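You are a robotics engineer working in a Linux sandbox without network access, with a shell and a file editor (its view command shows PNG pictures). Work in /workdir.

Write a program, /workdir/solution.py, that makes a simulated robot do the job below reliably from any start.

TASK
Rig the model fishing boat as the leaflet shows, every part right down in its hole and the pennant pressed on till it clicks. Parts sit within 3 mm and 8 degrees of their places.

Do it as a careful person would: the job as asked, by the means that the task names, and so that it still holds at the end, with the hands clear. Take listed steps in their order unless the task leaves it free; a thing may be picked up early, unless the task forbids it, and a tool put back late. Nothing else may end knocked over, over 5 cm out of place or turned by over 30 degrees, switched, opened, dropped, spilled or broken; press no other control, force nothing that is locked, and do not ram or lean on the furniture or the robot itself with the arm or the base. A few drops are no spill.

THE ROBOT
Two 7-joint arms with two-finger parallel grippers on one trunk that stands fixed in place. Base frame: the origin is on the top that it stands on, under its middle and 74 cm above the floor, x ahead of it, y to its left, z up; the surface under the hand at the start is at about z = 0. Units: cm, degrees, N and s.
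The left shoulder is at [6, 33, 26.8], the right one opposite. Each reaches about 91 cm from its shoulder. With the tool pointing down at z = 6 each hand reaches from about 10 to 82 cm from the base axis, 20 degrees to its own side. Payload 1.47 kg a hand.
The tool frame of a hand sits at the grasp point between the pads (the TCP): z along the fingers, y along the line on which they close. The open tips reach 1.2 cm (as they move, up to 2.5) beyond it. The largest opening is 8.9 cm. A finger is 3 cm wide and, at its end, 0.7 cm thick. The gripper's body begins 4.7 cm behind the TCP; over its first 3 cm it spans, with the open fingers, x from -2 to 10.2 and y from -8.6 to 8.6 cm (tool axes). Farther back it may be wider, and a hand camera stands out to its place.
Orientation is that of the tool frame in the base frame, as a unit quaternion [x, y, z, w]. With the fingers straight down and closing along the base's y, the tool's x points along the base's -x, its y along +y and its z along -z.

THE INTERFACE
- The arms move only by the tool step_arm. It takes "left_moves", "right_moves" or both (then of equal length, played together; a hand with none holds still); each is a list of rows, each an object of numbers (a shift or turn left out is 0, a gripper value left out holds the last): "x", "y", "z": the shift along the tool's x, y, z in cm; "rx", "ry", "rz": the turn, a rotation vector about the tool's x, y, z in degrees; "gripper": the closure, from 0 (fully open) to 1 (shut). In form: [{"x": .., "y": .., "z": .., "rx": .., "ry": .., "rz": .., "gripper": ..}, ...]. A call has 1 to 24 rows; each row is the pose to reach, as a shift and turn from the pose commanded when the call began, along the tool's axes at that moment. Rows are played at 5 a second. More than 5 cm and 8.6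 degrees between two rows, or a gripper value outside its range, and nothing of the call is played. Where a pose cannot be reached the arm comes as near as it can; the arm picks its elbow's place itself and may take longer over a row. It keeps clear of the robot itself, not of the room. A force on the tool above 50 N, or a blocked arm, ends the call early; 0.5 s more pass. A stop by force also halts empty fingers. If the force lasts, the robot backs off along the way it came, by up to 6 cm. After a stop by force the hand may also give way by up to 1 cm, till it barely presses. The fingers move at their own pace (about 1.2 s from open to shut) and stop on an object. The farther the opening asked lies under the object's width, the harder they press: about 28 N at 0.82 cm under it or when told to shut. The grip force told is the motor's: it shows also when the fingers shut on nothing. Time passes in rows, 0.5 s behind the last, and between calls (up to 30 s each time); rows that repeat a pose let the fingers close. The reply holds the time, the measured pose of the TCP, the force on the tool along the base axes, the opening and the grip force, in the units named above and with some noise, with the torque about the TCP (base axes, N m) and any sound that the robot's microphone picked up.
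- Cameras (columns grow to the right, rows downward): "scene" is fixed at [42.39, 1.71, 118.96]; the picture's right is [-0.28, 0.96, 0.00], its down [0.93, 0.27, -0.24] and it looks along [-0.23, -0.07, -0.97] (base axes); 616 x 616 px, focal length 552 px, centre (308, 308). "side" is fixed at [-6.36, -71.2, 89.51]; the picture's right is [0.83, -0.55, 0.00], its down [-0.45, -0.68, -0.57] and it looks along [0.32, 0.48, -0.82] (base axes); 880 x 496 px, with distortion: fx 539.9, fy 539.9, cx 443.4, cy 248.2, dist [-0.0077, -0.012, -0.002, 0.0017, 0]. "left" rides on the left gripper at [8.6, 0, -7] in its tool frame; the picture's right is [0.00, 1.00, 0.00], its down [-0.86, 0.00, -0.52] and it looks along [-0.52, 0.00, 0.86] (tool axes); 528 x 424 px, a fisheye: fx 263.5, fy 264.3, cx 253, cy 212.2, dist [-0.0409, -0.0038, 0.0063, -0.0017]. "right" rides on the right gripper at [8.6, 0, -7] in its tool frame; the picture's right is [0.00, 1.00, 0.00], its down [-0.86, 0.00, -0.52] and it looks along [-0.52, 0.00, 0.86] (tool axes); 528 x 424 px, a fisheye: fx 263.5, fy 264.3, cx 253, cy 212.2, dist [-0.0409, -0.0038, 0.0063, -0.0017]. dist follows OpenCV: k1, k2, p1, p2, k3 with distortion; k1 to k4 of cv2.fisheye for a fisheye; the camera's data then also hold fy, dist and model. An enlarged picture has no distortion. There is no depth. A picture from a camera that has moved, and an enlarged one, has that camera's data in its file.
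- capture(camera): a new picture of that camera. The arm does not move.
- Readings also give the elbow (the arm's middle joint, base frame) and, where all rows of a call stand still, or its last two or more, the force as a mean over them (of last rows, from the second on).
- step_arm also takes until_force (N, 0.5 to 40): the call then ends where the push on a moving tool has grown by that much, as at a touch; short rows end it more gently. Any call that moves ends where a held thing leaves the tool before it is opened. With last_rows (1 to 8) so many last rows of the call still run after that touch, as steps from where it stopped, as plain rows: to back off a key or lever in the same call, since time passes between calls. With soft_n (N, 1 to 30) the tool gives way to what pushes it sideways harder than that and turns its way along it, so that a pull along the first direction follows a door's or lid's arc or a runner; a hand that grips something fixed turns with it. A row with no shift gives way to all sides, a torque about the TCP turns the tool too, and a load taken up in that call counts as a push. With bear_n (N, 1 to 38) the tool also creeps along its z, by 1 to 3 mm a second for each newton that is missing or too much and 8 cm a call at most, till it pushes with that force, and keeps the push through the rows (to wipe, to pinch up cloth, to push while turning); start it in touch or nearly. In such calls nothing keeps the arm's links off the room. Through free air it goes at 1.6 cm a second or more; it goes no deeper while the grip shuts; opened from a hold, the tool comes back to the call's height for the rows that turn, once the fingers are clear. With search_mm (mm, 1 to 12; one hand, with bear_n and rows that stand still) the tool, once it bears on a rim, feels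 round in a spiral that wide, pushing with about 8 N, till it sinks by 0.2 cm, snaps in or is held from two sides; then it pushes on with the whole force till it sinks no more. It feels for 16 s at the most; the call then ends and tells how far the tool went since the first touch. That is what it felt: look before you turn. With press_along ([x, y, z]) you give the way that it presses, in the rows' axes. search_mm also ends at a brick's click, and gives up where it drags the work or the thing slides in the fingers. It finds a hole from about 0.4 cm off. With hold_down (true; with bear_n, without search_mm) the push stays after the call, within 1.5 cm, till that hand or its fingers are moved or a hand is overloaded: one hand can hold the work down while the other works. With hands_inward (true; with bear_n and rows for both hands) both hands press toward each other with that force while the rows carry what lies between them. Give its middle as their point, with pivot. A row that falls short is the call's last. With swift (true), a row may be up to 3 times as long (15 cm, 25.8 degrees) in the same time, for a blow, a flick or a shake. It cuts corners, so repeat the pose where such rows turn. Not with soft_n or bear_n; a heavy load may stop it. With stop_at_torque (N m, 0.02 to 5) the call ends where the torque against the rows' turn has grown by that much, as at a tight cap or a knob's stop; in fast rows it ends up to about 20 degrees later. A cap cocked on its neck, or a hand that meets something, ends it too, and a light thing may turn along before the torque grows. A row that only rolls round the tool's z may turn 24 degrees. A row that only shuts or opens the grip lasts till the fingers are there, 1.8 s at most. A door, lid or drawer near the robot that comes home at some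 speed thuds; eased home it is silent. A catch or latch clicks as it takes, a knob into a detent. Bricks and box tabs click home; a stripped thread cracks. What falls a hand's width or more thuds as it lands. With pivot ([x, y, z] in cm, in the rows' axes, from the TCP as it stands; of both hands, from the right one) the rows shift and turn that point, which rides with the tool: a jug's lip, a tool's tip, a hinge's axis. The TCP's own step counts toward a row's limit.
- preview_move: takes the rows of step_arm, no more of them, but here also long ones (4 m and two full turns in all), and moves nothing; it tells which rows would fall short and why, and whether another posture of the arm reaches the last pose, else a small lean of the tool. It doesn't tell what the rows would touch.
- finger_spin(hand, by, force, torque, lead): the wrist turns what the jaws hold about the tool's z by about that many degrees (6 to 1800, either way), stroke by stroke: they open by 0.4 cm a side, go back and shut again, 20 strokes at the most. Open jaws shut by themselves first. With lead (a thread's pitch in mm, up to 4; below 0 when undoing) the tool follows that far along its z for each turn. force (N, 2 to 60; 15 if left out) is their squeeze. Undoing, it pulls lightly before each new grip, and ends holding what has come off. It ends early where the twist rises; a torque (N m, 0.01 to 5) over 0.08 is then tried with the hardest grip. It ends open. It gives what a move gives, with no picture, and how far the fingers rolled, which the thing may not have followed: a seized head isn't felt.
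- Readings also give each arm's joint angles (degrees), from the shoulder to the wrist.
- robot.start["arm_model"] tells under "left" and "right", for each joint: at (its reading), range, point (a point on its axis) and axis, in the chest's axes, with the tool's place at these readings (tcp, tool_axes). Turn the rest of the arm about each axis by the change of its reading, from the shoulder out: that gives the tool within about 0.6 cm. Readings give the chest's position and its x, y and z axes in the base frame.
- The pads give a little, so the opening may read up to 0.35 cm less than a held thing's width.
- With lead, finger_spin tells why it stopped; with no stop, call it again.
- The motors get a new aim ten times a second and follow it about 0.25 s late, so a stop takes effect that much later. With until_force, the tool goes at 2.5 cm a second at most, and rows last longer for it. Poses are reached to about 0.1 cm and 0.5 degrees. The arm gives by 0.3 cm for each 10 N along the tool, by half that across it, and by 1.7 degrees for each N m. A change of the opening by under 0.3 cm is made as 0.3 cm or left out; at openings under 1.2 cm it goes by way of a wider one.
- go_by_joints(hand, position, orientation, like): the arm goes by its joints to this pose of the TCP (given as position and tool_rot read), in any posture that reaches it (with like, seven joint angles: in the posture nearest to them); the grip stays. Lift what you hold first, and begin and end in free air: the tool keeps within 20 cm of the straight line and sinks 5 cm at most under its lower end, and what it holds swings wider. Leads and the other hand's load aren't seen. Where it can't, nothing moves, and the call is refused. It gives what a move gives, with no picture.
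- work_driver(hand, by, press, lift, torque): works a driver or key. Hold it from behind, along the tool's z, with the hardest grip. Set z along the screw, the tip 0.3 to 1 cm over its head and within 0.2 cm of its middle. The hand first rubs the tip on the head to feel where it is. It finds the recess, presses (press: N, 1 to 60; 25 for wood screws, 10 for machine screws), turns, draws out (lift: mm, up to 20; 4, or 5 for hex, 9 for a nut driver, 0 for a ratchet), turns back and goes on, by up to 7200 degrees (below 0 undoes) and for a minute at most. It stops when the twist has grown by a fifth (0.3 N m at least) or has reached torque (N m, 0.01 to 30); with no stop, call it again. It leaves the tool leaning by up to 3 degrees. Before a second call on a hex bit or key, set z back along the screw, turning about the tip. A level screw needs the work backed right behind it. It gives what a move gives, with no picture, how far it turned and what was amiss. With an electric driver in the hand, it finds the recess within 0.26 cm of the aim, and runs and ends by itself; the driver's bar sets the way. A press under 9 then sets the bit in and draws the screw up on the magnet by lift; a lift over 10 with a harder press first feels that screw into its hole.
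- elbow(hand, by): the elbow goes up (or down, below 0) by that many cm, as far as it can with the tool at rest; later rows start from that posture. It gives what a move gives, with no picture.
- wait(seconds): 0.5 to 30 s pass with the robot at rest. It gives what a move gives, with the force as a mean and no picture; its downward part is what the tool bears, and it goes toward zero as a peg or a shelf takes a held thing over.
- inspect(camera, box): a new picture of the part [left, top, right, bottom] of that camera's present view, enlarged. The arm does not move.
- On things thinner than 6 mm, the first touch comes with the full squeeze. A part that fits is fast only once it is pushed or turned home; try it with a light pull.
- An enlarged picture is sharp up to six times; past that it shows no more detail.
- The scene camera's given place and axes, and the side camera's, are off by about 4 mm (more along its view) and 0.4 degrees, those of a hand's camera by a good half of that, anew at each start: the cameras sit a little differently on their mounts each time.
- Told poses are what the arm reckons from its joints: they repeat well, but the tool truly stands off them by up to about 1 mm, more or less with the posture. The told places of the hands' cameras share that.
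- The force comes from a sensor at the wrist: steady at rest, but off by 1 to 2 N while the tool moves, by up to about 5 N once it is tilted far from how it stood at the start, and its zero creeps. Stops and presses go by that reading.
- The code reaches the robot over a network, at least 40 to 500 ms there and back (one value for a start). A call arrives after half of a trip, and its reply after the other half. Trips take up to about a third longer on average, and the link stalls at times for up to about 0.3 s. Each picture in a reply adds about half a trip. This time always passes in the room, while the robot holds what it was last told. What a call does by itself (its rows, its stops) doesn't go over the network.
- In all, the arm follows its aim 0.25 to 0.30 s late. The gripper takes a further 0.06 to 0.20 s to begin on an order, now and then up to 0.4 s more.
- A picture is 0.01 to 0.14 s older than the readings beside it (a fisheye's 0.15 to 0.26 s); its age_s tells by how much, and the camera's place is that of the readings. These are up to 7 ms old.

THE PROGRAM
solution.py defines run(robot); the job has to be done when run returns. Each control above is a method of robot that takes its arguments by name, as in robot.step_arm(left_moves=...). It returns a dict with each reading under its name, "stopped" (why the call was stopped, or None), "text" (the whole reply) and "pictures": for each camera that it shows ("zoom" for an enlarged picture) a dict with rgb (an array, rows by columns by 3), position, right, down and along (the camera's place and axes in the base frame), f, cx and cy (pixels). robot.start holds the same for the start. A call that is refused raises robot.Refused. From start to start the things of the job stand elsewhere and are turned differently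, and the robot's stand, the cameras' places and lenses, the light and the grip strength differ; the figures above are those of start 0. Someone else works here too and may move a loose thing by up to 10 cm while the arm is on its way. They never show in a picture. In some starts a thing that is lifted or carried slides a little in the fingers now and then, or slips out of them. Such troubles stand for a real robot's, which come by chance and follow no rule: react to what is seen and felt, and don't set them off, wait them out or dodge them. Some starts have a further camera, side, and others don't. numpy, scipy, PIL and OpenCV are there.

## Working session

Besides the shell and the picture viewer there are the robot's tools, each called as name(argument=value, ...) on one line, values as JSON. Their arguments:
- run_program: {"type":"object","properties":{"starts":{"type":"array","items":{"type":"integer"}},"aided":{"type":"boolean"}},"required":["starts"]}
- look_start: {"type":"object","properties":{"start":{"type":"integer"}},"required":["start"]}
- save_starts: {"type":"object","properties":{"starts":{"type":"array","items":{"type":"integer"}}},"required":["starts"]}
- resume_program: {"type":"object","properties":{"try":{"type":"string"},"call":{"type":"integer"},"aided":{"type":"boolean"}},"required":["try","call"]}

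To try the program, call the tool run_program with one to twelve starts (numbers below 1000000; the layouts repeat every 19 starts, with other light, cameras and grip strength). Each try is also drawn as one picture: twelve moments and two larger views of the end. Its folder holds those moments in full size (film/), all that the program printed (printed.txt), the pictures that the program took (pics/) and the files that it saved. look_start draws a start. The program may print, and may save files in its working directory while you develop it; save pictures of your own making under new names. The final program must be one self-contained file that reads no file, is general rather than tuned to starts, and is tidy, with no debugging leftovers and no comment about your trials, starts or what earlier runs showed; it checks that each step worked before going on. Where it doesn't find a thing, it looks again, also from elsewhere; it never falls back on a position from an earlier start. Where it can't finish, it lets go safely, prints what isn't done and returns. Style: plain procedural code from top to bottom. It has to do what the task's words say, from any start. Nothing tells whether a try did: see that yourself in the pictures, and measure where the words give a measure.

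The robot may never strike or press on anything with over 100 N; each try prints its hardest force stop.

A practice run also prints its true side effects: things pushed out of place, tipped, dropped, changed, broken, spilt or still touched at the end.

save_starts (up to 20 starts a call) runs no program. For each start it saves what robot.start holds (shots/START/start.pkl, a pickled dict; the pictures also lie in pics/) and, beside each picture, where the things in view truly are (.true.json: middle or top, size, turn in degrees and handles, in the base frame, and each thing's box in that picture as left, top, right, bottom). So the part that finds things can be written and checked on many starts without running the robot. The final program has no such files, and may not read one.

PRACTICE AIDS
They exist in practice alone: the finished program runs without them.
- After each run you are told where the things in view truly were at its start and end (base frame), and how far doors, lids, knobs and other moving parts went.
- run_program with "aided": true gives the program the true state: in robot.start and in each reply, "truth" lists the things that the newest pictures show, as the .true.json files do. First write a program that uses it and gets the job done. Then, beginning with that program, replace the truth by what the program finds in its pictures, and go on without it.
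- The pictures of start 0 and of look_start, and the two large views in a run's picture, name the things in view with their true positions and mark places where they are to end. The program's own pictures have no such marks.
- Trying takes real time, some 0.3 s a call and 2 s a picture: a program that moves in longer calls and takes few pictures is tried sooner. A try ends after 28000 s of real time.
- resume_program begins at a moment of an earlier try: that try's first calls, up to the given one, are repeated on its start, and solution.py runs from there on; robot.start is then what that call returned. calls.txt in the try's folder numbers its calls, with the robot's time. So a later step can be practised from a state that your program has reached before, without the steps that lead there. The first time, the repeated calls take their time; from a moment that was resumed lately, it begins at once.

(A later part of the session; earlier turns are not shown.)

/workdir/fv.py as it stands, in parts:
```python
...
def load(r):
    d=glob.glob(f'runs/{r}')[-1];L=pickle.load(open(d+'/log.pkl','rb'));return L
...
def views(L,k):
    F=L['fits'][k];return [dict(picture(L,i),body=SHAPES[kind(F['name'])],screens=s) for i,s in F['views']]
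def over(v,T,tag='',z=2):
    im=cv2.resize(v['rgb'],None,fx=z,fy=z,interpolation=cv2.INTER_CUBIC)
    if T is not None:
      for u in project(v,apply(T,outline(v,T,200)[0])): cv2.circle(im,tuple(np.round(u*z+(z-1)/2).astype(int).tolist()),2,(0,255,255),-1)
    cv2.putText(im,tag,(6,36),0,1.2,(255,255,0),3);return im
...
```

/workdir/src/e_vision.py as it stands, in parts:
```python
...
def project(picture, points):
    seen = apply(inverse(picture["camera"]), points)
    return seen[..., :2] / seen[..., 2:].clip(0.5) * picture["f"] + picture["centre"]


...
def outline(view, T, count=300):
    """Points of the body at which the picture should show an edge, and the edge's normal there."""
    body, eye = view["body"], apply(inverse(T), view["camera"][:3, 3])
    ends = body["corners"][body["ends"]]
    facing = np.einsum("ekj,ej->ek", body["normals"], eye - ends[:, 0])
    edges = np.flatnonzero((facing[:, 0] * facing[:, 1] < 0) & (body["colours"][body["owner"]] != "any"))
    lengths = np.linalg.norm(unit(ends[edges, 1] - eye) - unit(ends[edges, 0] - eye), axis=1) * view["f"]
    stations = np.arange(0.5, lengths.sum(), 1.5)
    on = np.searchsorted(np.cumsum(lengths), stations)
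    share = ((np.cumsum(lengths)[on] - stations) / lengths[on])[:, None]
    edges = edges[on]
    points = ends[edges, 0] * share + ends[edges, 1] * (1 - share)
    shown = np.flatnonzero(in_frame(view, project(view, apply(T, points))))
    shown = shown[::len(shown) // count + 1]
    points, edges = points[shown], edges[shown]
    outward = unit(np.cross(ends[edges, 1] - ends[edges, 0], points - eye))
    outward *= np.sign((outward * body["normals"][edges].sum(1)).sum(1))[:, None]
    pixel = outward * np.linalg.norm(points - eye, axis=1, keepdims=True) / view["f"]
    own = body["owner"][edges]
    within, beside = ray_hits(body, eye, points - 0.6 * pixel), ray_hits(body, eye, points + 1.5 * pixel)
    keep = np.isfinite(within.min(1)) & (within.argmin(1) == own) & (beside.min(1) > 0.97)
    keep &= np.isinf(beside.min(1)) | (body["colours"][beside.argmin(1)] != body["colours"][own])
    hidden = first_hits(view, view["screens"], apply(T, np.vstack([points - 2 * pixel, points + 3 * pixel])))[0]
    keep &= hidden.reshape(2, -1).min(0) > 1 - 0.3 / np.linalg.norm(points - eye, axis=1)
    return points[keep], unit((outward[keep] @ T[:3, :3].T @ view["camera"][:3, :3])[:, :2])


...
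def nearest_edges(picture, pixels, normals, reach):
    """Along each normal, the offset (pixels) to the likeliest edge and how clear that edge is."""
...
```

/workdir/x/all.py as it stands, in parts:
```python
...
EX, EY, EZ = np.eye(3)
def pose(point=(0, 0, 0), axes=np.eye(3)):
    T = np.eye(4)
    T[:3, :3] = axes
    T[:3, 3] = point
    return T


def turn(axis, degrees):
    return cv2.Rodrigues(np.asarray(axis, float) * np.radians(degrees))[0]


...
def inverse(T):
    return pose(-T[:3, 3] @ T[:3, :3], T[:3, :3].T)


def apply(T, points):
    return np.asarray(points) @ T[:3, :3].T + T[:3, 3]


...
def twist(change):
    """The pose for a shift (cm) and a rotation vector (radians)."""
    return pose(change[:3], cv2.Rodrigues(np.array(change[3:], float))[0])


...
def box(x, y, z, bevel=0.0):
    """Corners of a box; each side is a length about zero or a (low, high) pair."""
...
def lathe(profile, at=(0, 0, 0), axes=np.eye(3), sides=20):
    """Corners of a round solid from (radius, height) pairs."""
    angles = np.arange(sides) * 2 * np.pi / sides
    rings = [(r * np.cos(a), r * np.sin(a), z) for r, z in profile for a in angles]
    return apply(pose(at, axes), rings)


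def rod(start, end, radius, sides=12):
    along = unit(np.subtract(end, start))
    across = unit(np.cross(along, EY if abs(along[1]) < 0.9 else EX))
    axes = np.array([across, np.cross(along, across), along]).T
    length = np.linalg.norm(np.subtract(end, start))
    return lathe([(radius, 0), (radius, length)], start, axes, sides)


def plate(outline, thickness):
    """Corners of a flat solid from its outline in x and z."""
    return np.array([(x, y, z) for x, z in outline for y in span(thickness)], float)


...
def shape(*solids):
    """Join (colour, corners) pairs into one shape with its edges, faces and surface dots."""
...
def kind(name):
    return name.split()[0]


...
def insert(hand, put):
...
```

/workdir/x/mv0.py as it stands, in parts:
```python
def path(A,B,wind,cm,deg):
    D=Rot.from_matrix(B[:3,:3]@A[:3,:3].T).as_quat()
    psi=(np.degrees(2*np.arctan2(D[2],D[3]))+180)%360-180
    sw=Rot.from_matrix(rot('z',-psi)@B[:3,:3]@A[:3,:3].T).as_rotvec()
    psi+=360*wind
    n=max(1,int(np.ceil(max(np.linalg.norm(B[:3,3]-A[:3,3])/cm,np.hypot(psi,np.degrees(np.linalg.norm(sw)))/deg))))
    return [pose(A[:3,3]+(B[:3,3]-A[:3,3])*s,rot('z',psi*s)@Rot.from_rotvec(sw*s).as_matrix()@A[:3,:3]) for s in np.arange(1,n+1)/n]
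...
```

View /workdir/v/a.png

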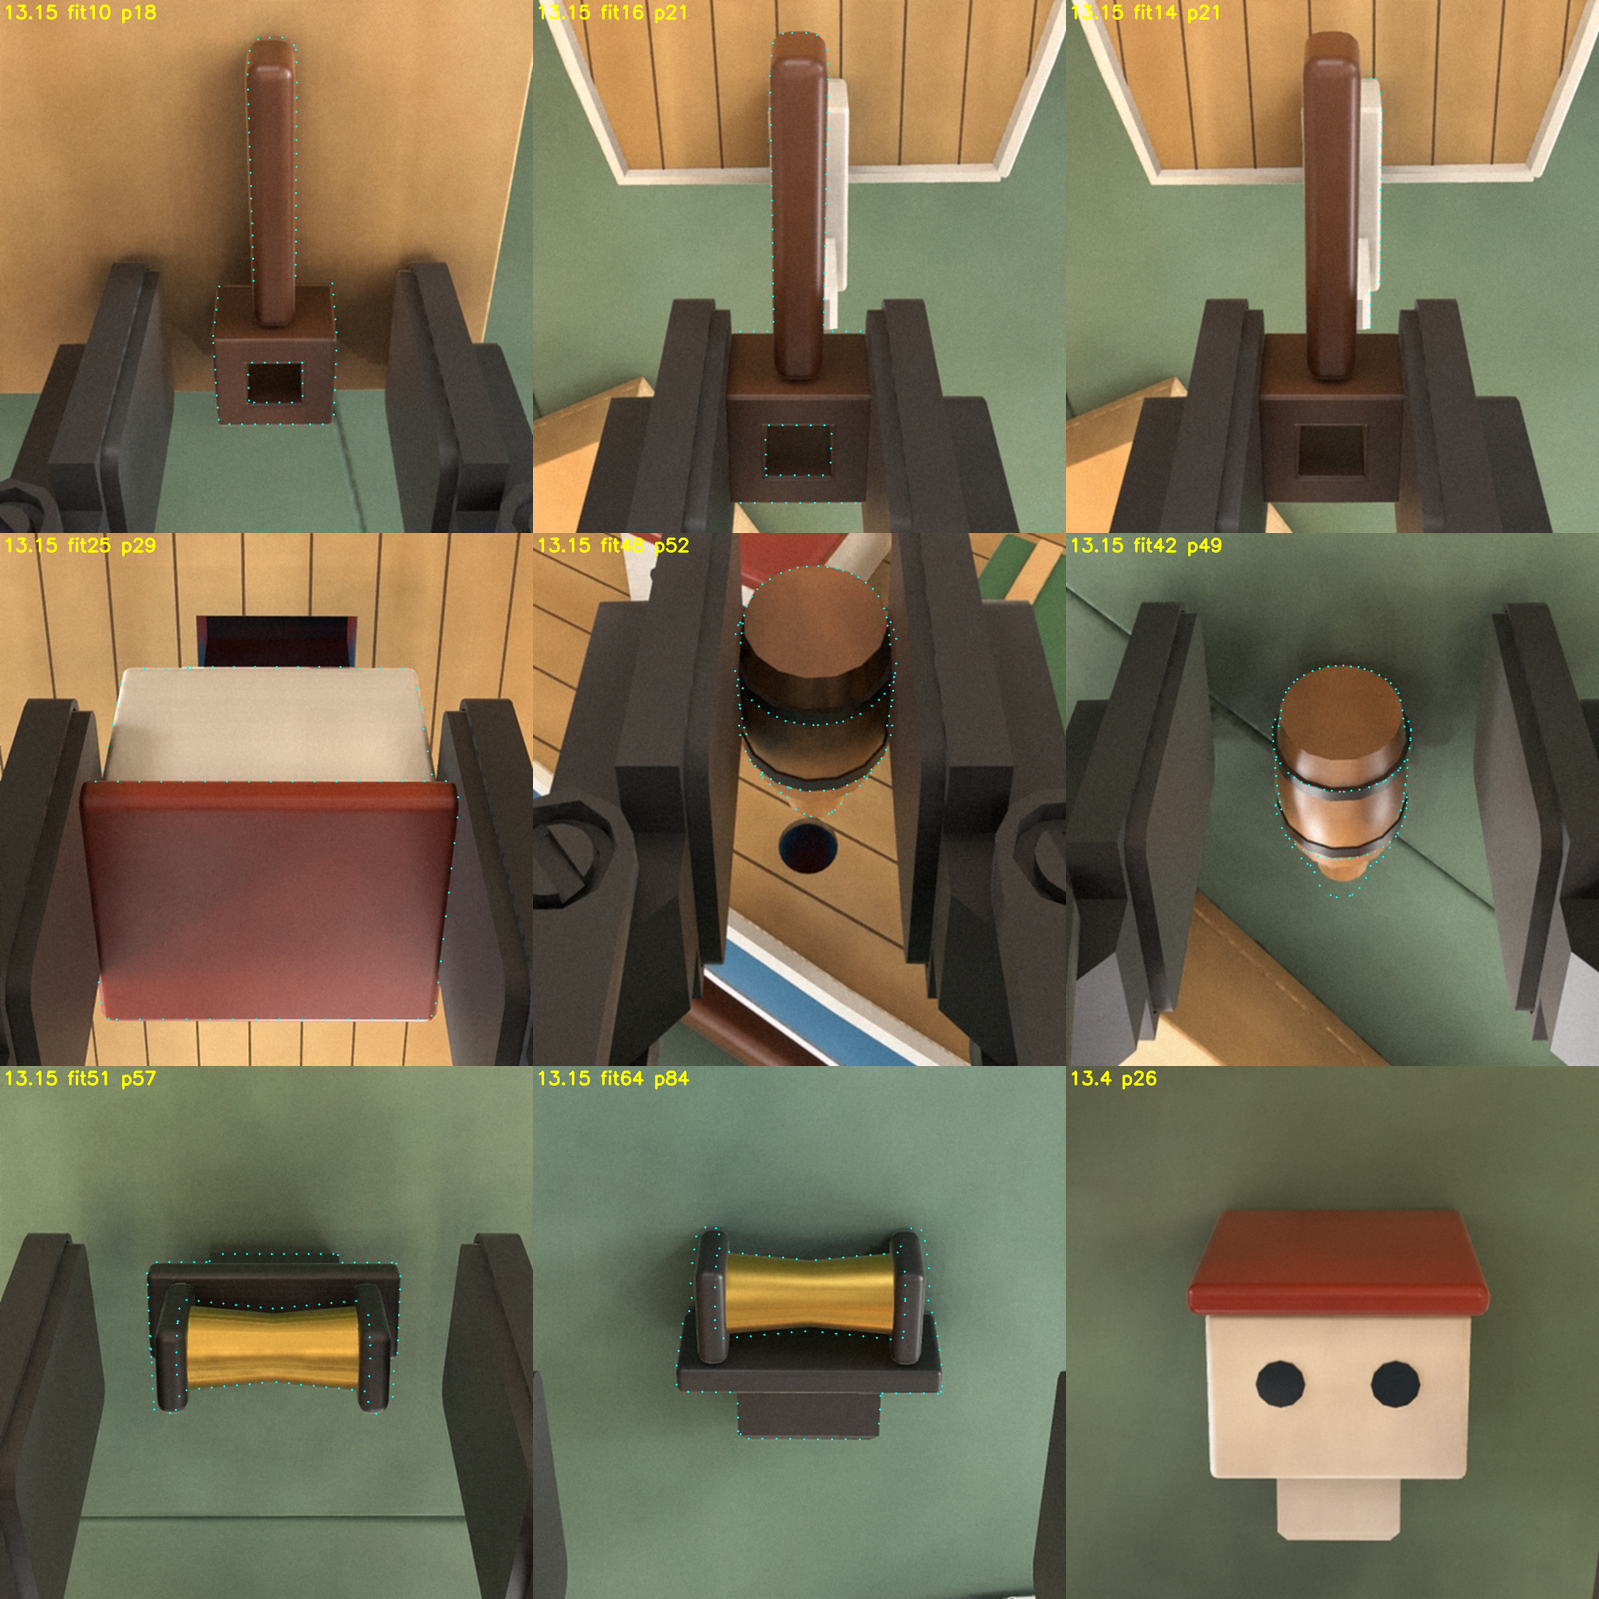

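```bash
cd /workdir && python3 - <<'E'
def sub(f,a,b,n=1):
    s=open(f).read();assert a in s,(f,a);open(f,'w').write(s.replace(a,b,n))
sub('src/e_vision.py','''    keep &= np.isinf(beside.min(1)) | (body''','''    keep &= (beside.min(1) > 1.02) | (body''')
E
cat > bu.py <<'E'
# bundle adjustment of model dimensions over logged fits
from fv import *
def groups(name,runs,least=.45,most=14):
    G=[]
    for r in runs:
        for d in sorted(glob.glob(f'runs/{r}')):
            if not os.path.exists(d+'/log.pkl'):continue
            L=pickle.load(open(d+'/log.pkl','rb'));seen=[]
            for k in reversed(range(len(L['fits']))):
                F=L['fits'][k];ids={i for i,_ in F['views']}
                if kind(F['name'])==name and F['s']>least and not any(ids<=s for s in seen):
                    seen.append(ids);G.append(dict(L=dict(raw={i:L['raw'][i] for i in ids},fits={k:F}),k=k,T=F['R'],tag=d[5:8]+d[13:]+f' {k}',rest=F['play'][3]<.005))
    G=[G[i] for i in np.unique(np.linspace(0,len(G)-1,most).astype(int))]
    for g in G:g['views']=views(g['L'],g['k'])
    return G
def bundle(G,make,par,sig=.1,reaches=(8,6,4,3,3,2)):
    keys=list(par);p0=np.array([par[k] for k in keys],float);p=p0.copy();n=len(p)
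    C=lambda p:np.vstack([c for _,c in make(**dict(zip(keys,p)))])
    for g in G:g['T0']=g['T'];g['c']=np.zeros(6)
    for reach in reaches:
        body=shape(*make(**dict(zip(keys,p))));dC=np.array([(C(p+1e-4*e)-C(p))/1e-4 for e in np.eye(n)]);E=body['corners'][body['ends']];D=E[:,1]-E[:,0]
        J=[];r=[];w=[];prior=[np.full(n,sig)]
        for gi,g in enumerate(G):
            T=g['T'];prior.append([.5,.5,.5]+([.005,.005,.1] if g['rest'] else [.1,.1,.1]))
            for v in g['views']:
                v['body']=body;pts,nor=outline(v,T,400)
                if len(pts)<10:continue
                t=(((pts[:,None]-E[:,0])*D).sum(2)/((D*D).sum(1)+1e-12)).clip(0,1);e=np.linalg.norm(E[:,0]+t[...,None]*D-pts[:,None],axis=2).argmin(1);t=t[np.arange(len(e)),e][:,None]
                dP=dC[:,body['ends'][e,0]]*(1-t)+dC[:,body['ends'][e,1]]*t
                W=apply(T,pts);off,clear=nearest_edges(v,project(v,W),nor,reach);seen=apply(inverse(v['camera']),W)
                pull=(np.column_stack([nor,-(nor*seen[:,:2]).sum(1)/seen[:,2]])*(v['f']/seen[:,2:]))@v['camera'][:3,:3].T
                j=np.zeros((len(pts),n+6*len(G)));j[:,:n]=np.einsum('knj,nj->nk',dP,pull@T[:3,:3]);j[:,n+6*gi:n+6*gi+6]=np.hstack([pull,np.cross(W-T[:3,3],pull)])
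                J.append(j);r.append(off);w.append(clear)
        J=np.vstack(J);r=np.concatenate(r);w=np.concatenate(w);P=1/np.concatenate(prior)**2;x0=np.concatenate([p-p0]+[g['c'] for g in G]);x=0*x0
        for _ in range(6):
            m=r-J@x;W=w/(1+(m/max(reach/3,.8))**2)/4;x=np.linalg.solve(J.T*W@J+np.diag(P),J.T*W@r-P*x0)
        p=p+x[:n]
        for gi,g in enumerate(G):c=x[n+6*gi:n+6*gi+6];g['c']+=c;g['T']=pose(g['T'][:3,3]+c[:3],twist(c)[:3,:3]@g['T'][:3,:3])
    print(len(G),'groups; within 1px',np.mean(w*(abs(m)<1)).round(2),'clear',w.mean().round(2),{k:round(float(v),3) for k,v in zip(keys,p)})
    return dict(zip(keys,p))
def show(G,k=3):return [over(g['views'][-1],g['T'],g['tag']) for g in G[::max(1,len(G)//k)][:k]]
def peg1(x,y,length,c=.1,at=(0,0,0)):
    return np.vstack([box(x,y,(0,length-c*np.sign(length))),box(x-.2,y-.2,(length,length))[::2]])+at
E
cat > x/b1.py <<'E'
import sys;sys.path.insert(0,'.')
from bu import *
R=['013*'];ims=[]
G=groups('hatch',R);bundle(G,lambda h,b,x0,x1,sy,sz,s0,X,pl:(("green", box(X, 4, (0, h), b)), ("green", peg1(2.8, 3.2, -pl)),*[("wood", box(x, sy, (s0, sz))) for x in ((x0, x1), (-x1, -x0))]),dict(h=1.38,b=.07,x0=.85,x1=1.25,sy=4.05,sz=1.43,s0=1.33,X=3.6,pl=1));ims+=show(G,2)
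G=groups('windlass',R);bundle(G,lambda h,b,cx,y0,y1,ch,cb,r0,r1,dz,pl,X,py,ry:(("black", box(X, 3.6, (0, h), b)), ("black", peg1(0.7, py, -pl)),*[("black", box(cx, y, (0.2, ch), cb)) for y in ((y0, y1), (-y1, -y0))],*[("yellow", lathe([(r0, 0), (r1, s*ry),(r1, s*y0)], (0, 0, dz), turn(EX, 90), 16)) for s in (1, -1)]),dict(h=.4,b=.04,cx=1.2,y0=1.12,y1=1.5,ch=1.95,cb=.08,r0=.45,r1=.55,dz=1.2,pl=1.2,X=1.4,py=2,ry=1.));ims+=show(G,3)
G=groups('cask',R);bundle(G,lambda r0,r1,r2,H,pl,rb,z0,z1,hb:(("brown", lathe([(r0, 0), (r1, H/4), (r2, H/2), (r1, H*.75), (r0, H)])),("brown", lathe([(.4, 0), (.4, .1-pl), (.3, -pl)])),*[("black", lathe([(rb, z - hb), (rb, z + hb)])) for z in (z0, z1)]),dict(r0=.78,r1=.89,r2=.93,H=2.4,pl=1.2,rb=.945,z0=.55,z1=1.85,hb=.09));ims+=show(G,3)
G=groups('tiller',R);bundle(G,lambda H,o,L,w,z0,z1,b,X:(*[("dark", box(2*X, side, (0, H))) for side in ((o, 0.9), (-0.9, -o))],*[("dark", box(side, 1.8, (0, H))) for side in ((o, X), (-X, -o))],("black", box(2*o, 2*o, (H-.02, H+.004))), ("dark", box((0.5, L), w, (z0, z1), b))),dict(H=1.3,o=.41,L=5,w=.6,z0=0,z1=1.1,b=.13,X=.9));ims+=show(G,1)
G=groups('deckhouse',R);bundle(G,lambda Y,z0,z1,b,x,y,c,pl,px,pz,pr:(("red", box(3.6, Y, (z0, z1), b)), ("white", box(x, y, (0, 2.3), c)),("white", peg1(1.6, 2.4, -pl)),*[("black", rod((s*px, -y/2-.02, pz), (s*px, y/2+.02, pz), pr)) for s in (-1, 1)]),dict(Y=4,z0=2.2,z1=2.6,b=.09,x=3.2,y=3.6,c=.05,pl=1.2,px=.7,pz=1.3,pr=.3));ims+=show(G,1)
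G=groups('rudder',R+['011*','012*'],most=24);bundle(G,lambda w,h,b,px,pt,pl,f,a,t,lo,k1,k2,A,pw:(("white", box((-2.8, 0.6), w, (0, h), b)), ("white", peg1(pw, pw, pt-1,.2, (px, 0, 1))),("red", peg1(0.7, 0.7, -pl)), ("red", box((a, f), t, (lo, 0.1))),("red", plate([(a, k1), (A, k2), (A, lo), (f, lo), (f, k1)], t))),dict(w=1.2,h=1.2,b=.07,px=-2.1,pt=2.7,pl=1.4,f=-1.5,a=-2.8,t=.58,lo=-6.6,k1=-1.2,k2=-4,A=-4.57,pw=.8));ims+=show(G,2)
mon(ims,4,size=400)
E
time python3 x/b1.py
```

```text
14 groups; within 1px 0.79 clear 0.87 {'h': 1.435, 'b': 0.099, 'x0': 0.803, 'x1': 1.191, 'sy': 3.996, 'sz': 1.443, 's0': 1.531, 'X': 3.607, 'pl': 0.896}
14 groups; within 1px 0.68 clear 0.84 {'h': 0.376, 'b': 0.072, 'cx': 1.169, 'y0': 1.106, 'y1': 1.489, 'ch': 1.907, 'cb': 0.084, 'r0': 0.451, 'r1': 0.544, 'dz': 1.24, 'pl': 1.088, 'X': 1.36, 'py': 2.007, 'ry': 1.024}
13 groups; within 1px 0.48 clear 0.76 {'r0': 0.783, 'r1': 0.905, 'r2': 0.91, 'H': 2.311, 'pl': 1.266, 'rb': 0.913, 'z0': 0.447, 'z1': 1.747, 'hb': 0.142}
14 groups; within 1px 0.74 clear 0.87 {'H': 1.278, 'o': 0.406, 'L': 4.946, 'w': 0.583, 'z0': -0.021, 'z1': 1.169, 'b': 0.115, 'X': 0.867}
14 groups; within 1px 0.76 clear 0.89 {'Y': 4.018, 'z0': 2.139, 'z1': 2.591, 'b': 0.132, 'x': 3.195, 'y': 3.597, 'c': 0.023, 'pl': 1.201, 'px': 0.708, 'pz': 1.233, 'pr': 0.299}
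24 groups; within 1px 0.8 clear 0.89 {'w': 1.217, 'h': 1.214, 'b': 0.076, 'px': -2.1, 'pt': 2.692, 'pl': 1.317, 'f': -1.54, 'a': -2.802, 't': 0.468, 'lo': -6.634, 'k1': -1.172, 'k2': -3.982, 'A': -4.616, 'pw': 0.809}
real	0m13.365s
user	0m12.631s
sys	0m0.608s
```

View /workdir/v/a.png

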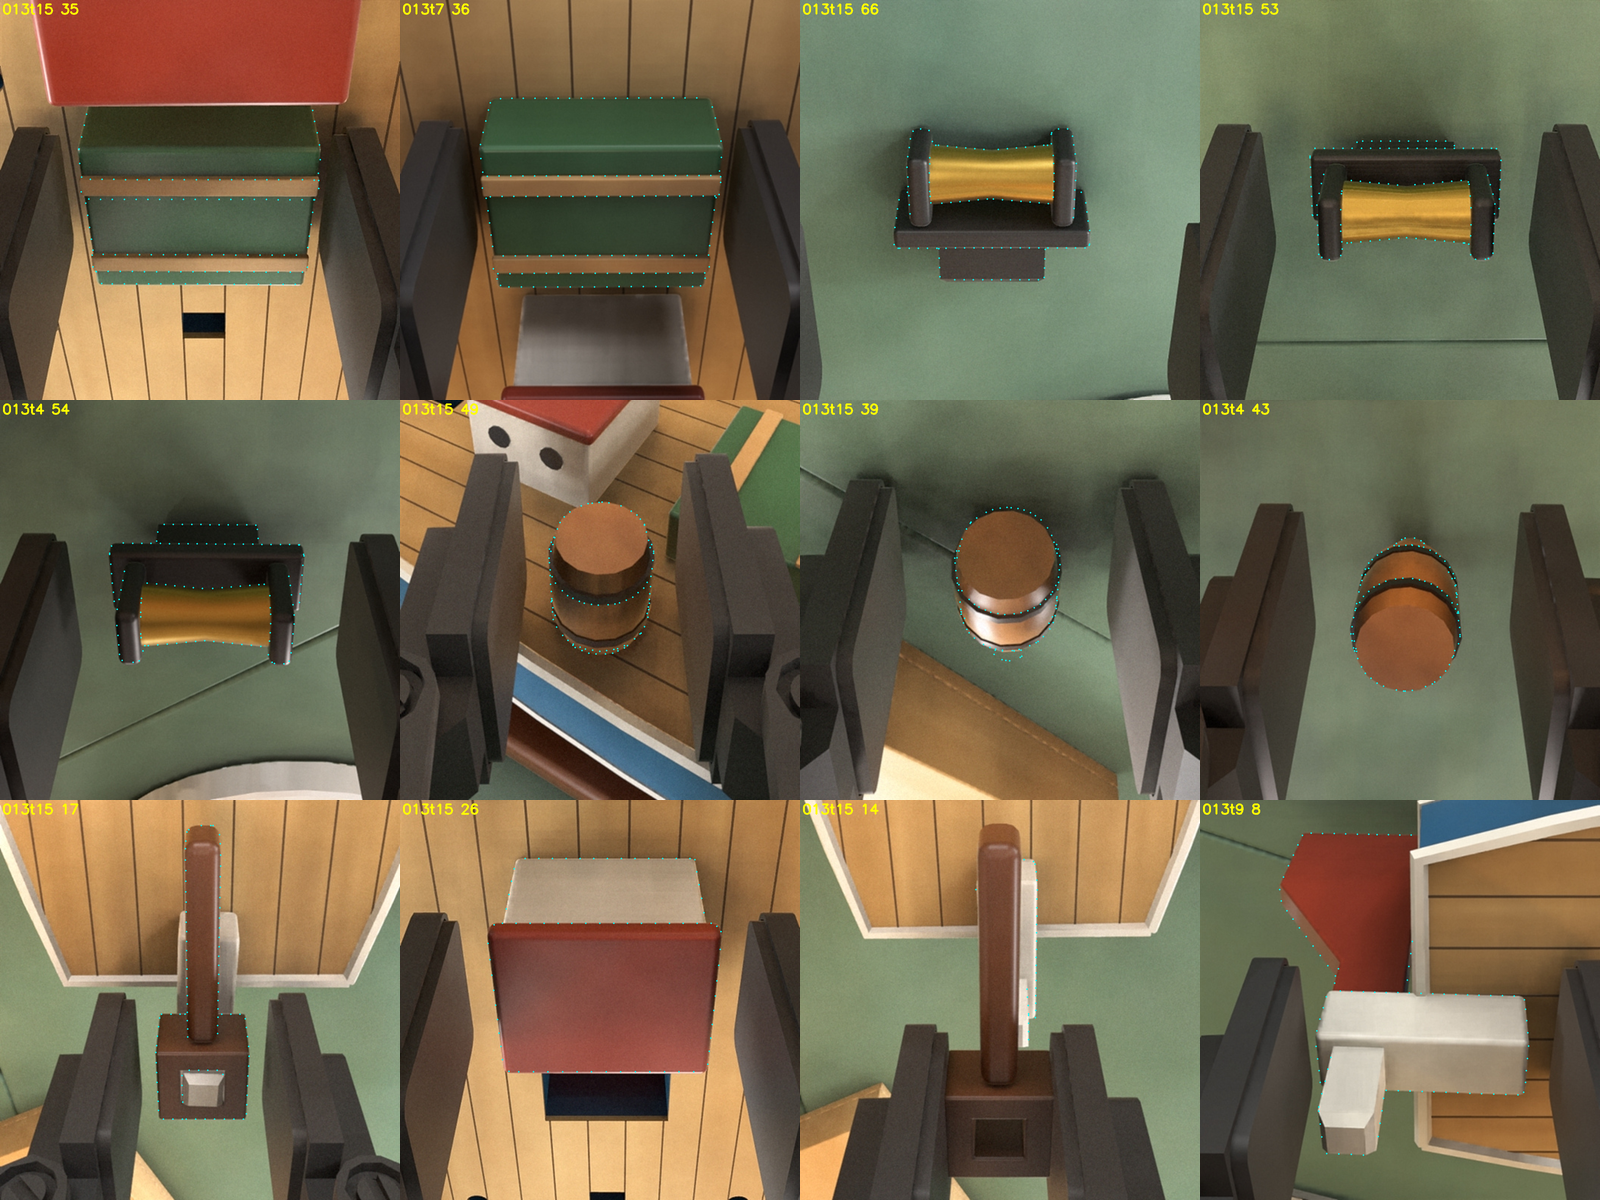

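```bash
cd /workdir && cat > x/b2.py <<'E'
import sys;sys.path.insert(0,'.')
from bu import *
R=['013*'];ims=[]
G=groups('cask',R,most=20)
for g in G:
    if abs(g['T'][2,2])<.5:g['rest']=False
mk=lambda r0,r1,r2,H,pl,rb,z0,hb,k:(("brown", lathe([(r0, 0), (r1, k), (r2, H/2), (r1, H-k), (r0, H)],sides=32)),("brown", lathe([(.4, 0), (.4, .1-pl), (.3, -pl)])),*[("black", lathe([(rb, z - hb), (rb, z + hb)],sides=32)) for z in (z0, H-z0)])
p=bundle(G,mk,dict(r0=.78,r1=.89,r2=.9,H=2.3,pl=1.1,rb=.93,z0=.55,hb=.1,k=.5),reaches=(16,12,8,6,4,3,3,3,2));ims+=show(G,8)
print([(g['tag'],g['T'][2,2:].round(2).tolist()) for g in G])
mon(ims,4,size=400)
E
python3 x/b2.py
```

```text
13 groups; within 1px 0.52 clear 0.81 {'r0': 0.789, 'r1': 0.908, 'r2': 0.907, 'H': 2.269, 'pl': 1.293, 'rb': 0.856, 'z0': 0.399, 'hb': 0.254, 'k': 0.495}
[('013t15 49', [1.0, 8.26]), ('013t15 48', [1.0, 10.59]), ('013t15 45', [0.99, 22.96]), ('013t15 42', [0.11, 0.54]), ('013t15 39', [0.13, 0.58]), ('013t4 50', [1.0, 8.02]), ('013t4 49', [1.0, 10.68]), ('013t4 46', [1.0, 16.91]), ('013t4 43', [1.0, 1.15]), ('013t7 46', [1.0, 8.35]), ('013t7 45', [1.0, 10.82]), ('013t7 42', [1.0, 17.35]), ('013t7 39', [1.0, 1.37])]
```

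View /workdir/v/a.png

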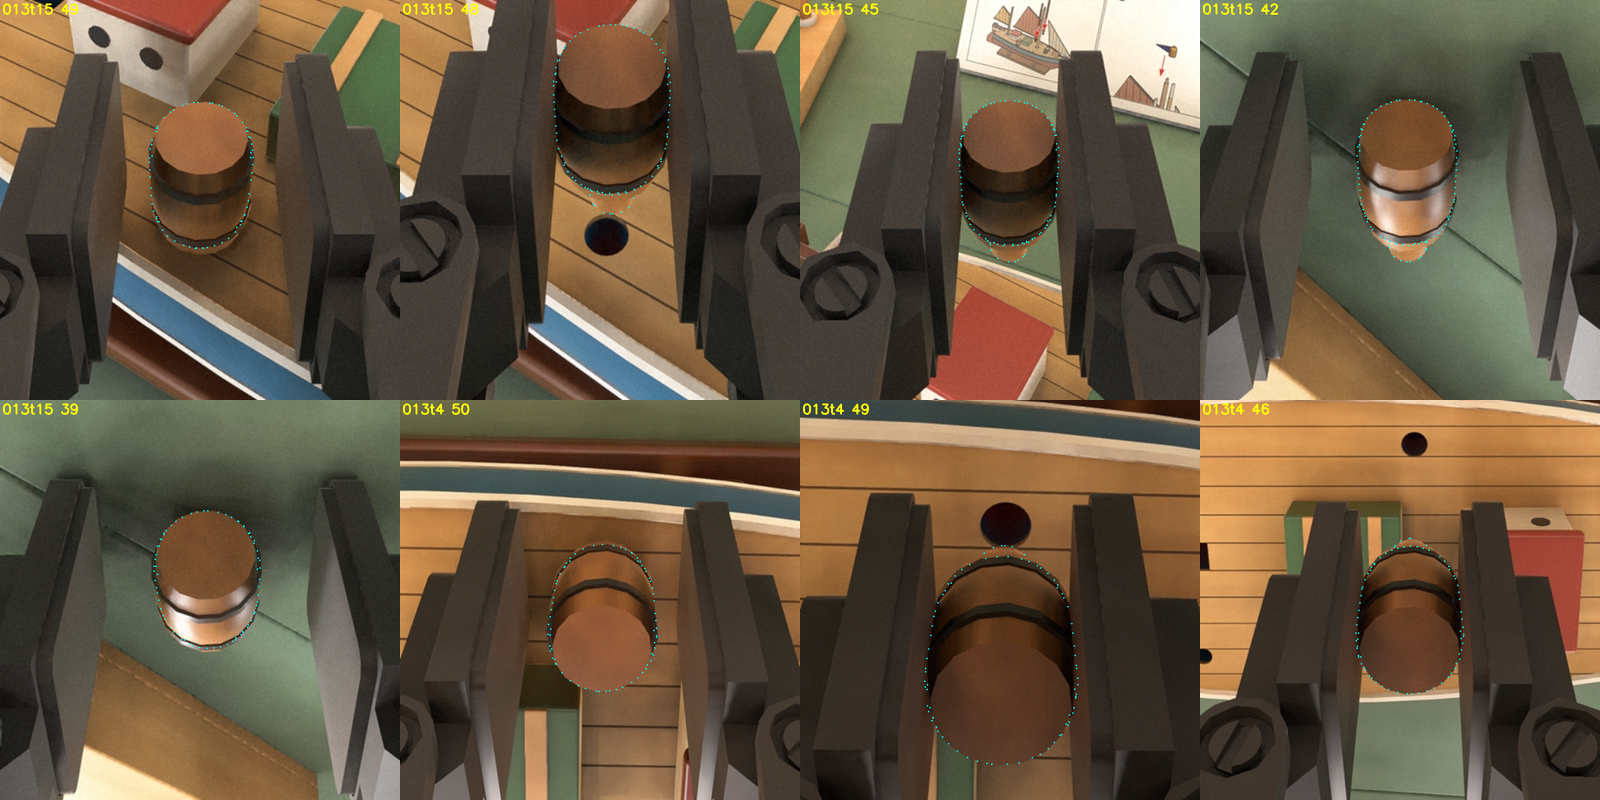

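```bash
cd /workdir && ls && wc -l src/*.py x/*.py && cat mk.sh
```

```text
bu.py
dev.py
fm.py
fv.py
lg.py
mk.sh
mon.py
pics
runs
shots
sim.py
solution.py
src
start0
sv.py
t.py
tp.py
tr.py
two.sh
v
x
   160 src/a_geometry.py
   189 src/b_models.py
   225 src/c_arms.py
   130 src/d_motion.py
   323 src/e_vision.py
   185 src/f_finding.py
   171 src/g_planning.py
   209 src/h_job.py
  1592 x/all.py
    10 x/b1.py
    10 x/b2.py
    49 x/base0.py
    39 x/collect.py
    69 x/debug.py
    18 x/exp1.py
    13 x/exp2.py
    18 x/exp3.py
    32 x/fit_big.py
    19 x/fit_finger.py
    40 x/fit_small.py
    27 x/geo.py
    29 x/kin0.py
    62 x/mv0.py
    81 x/vis0.py
  3700 total
cd /workdir; (cat src/*.py; echo "TRACED=[n for n in 'install take insert locate confirm relay set_down recover press take_stock refind final_check'.split() if n in globals()]"; cat x/debug.py $@) > solution.py
```

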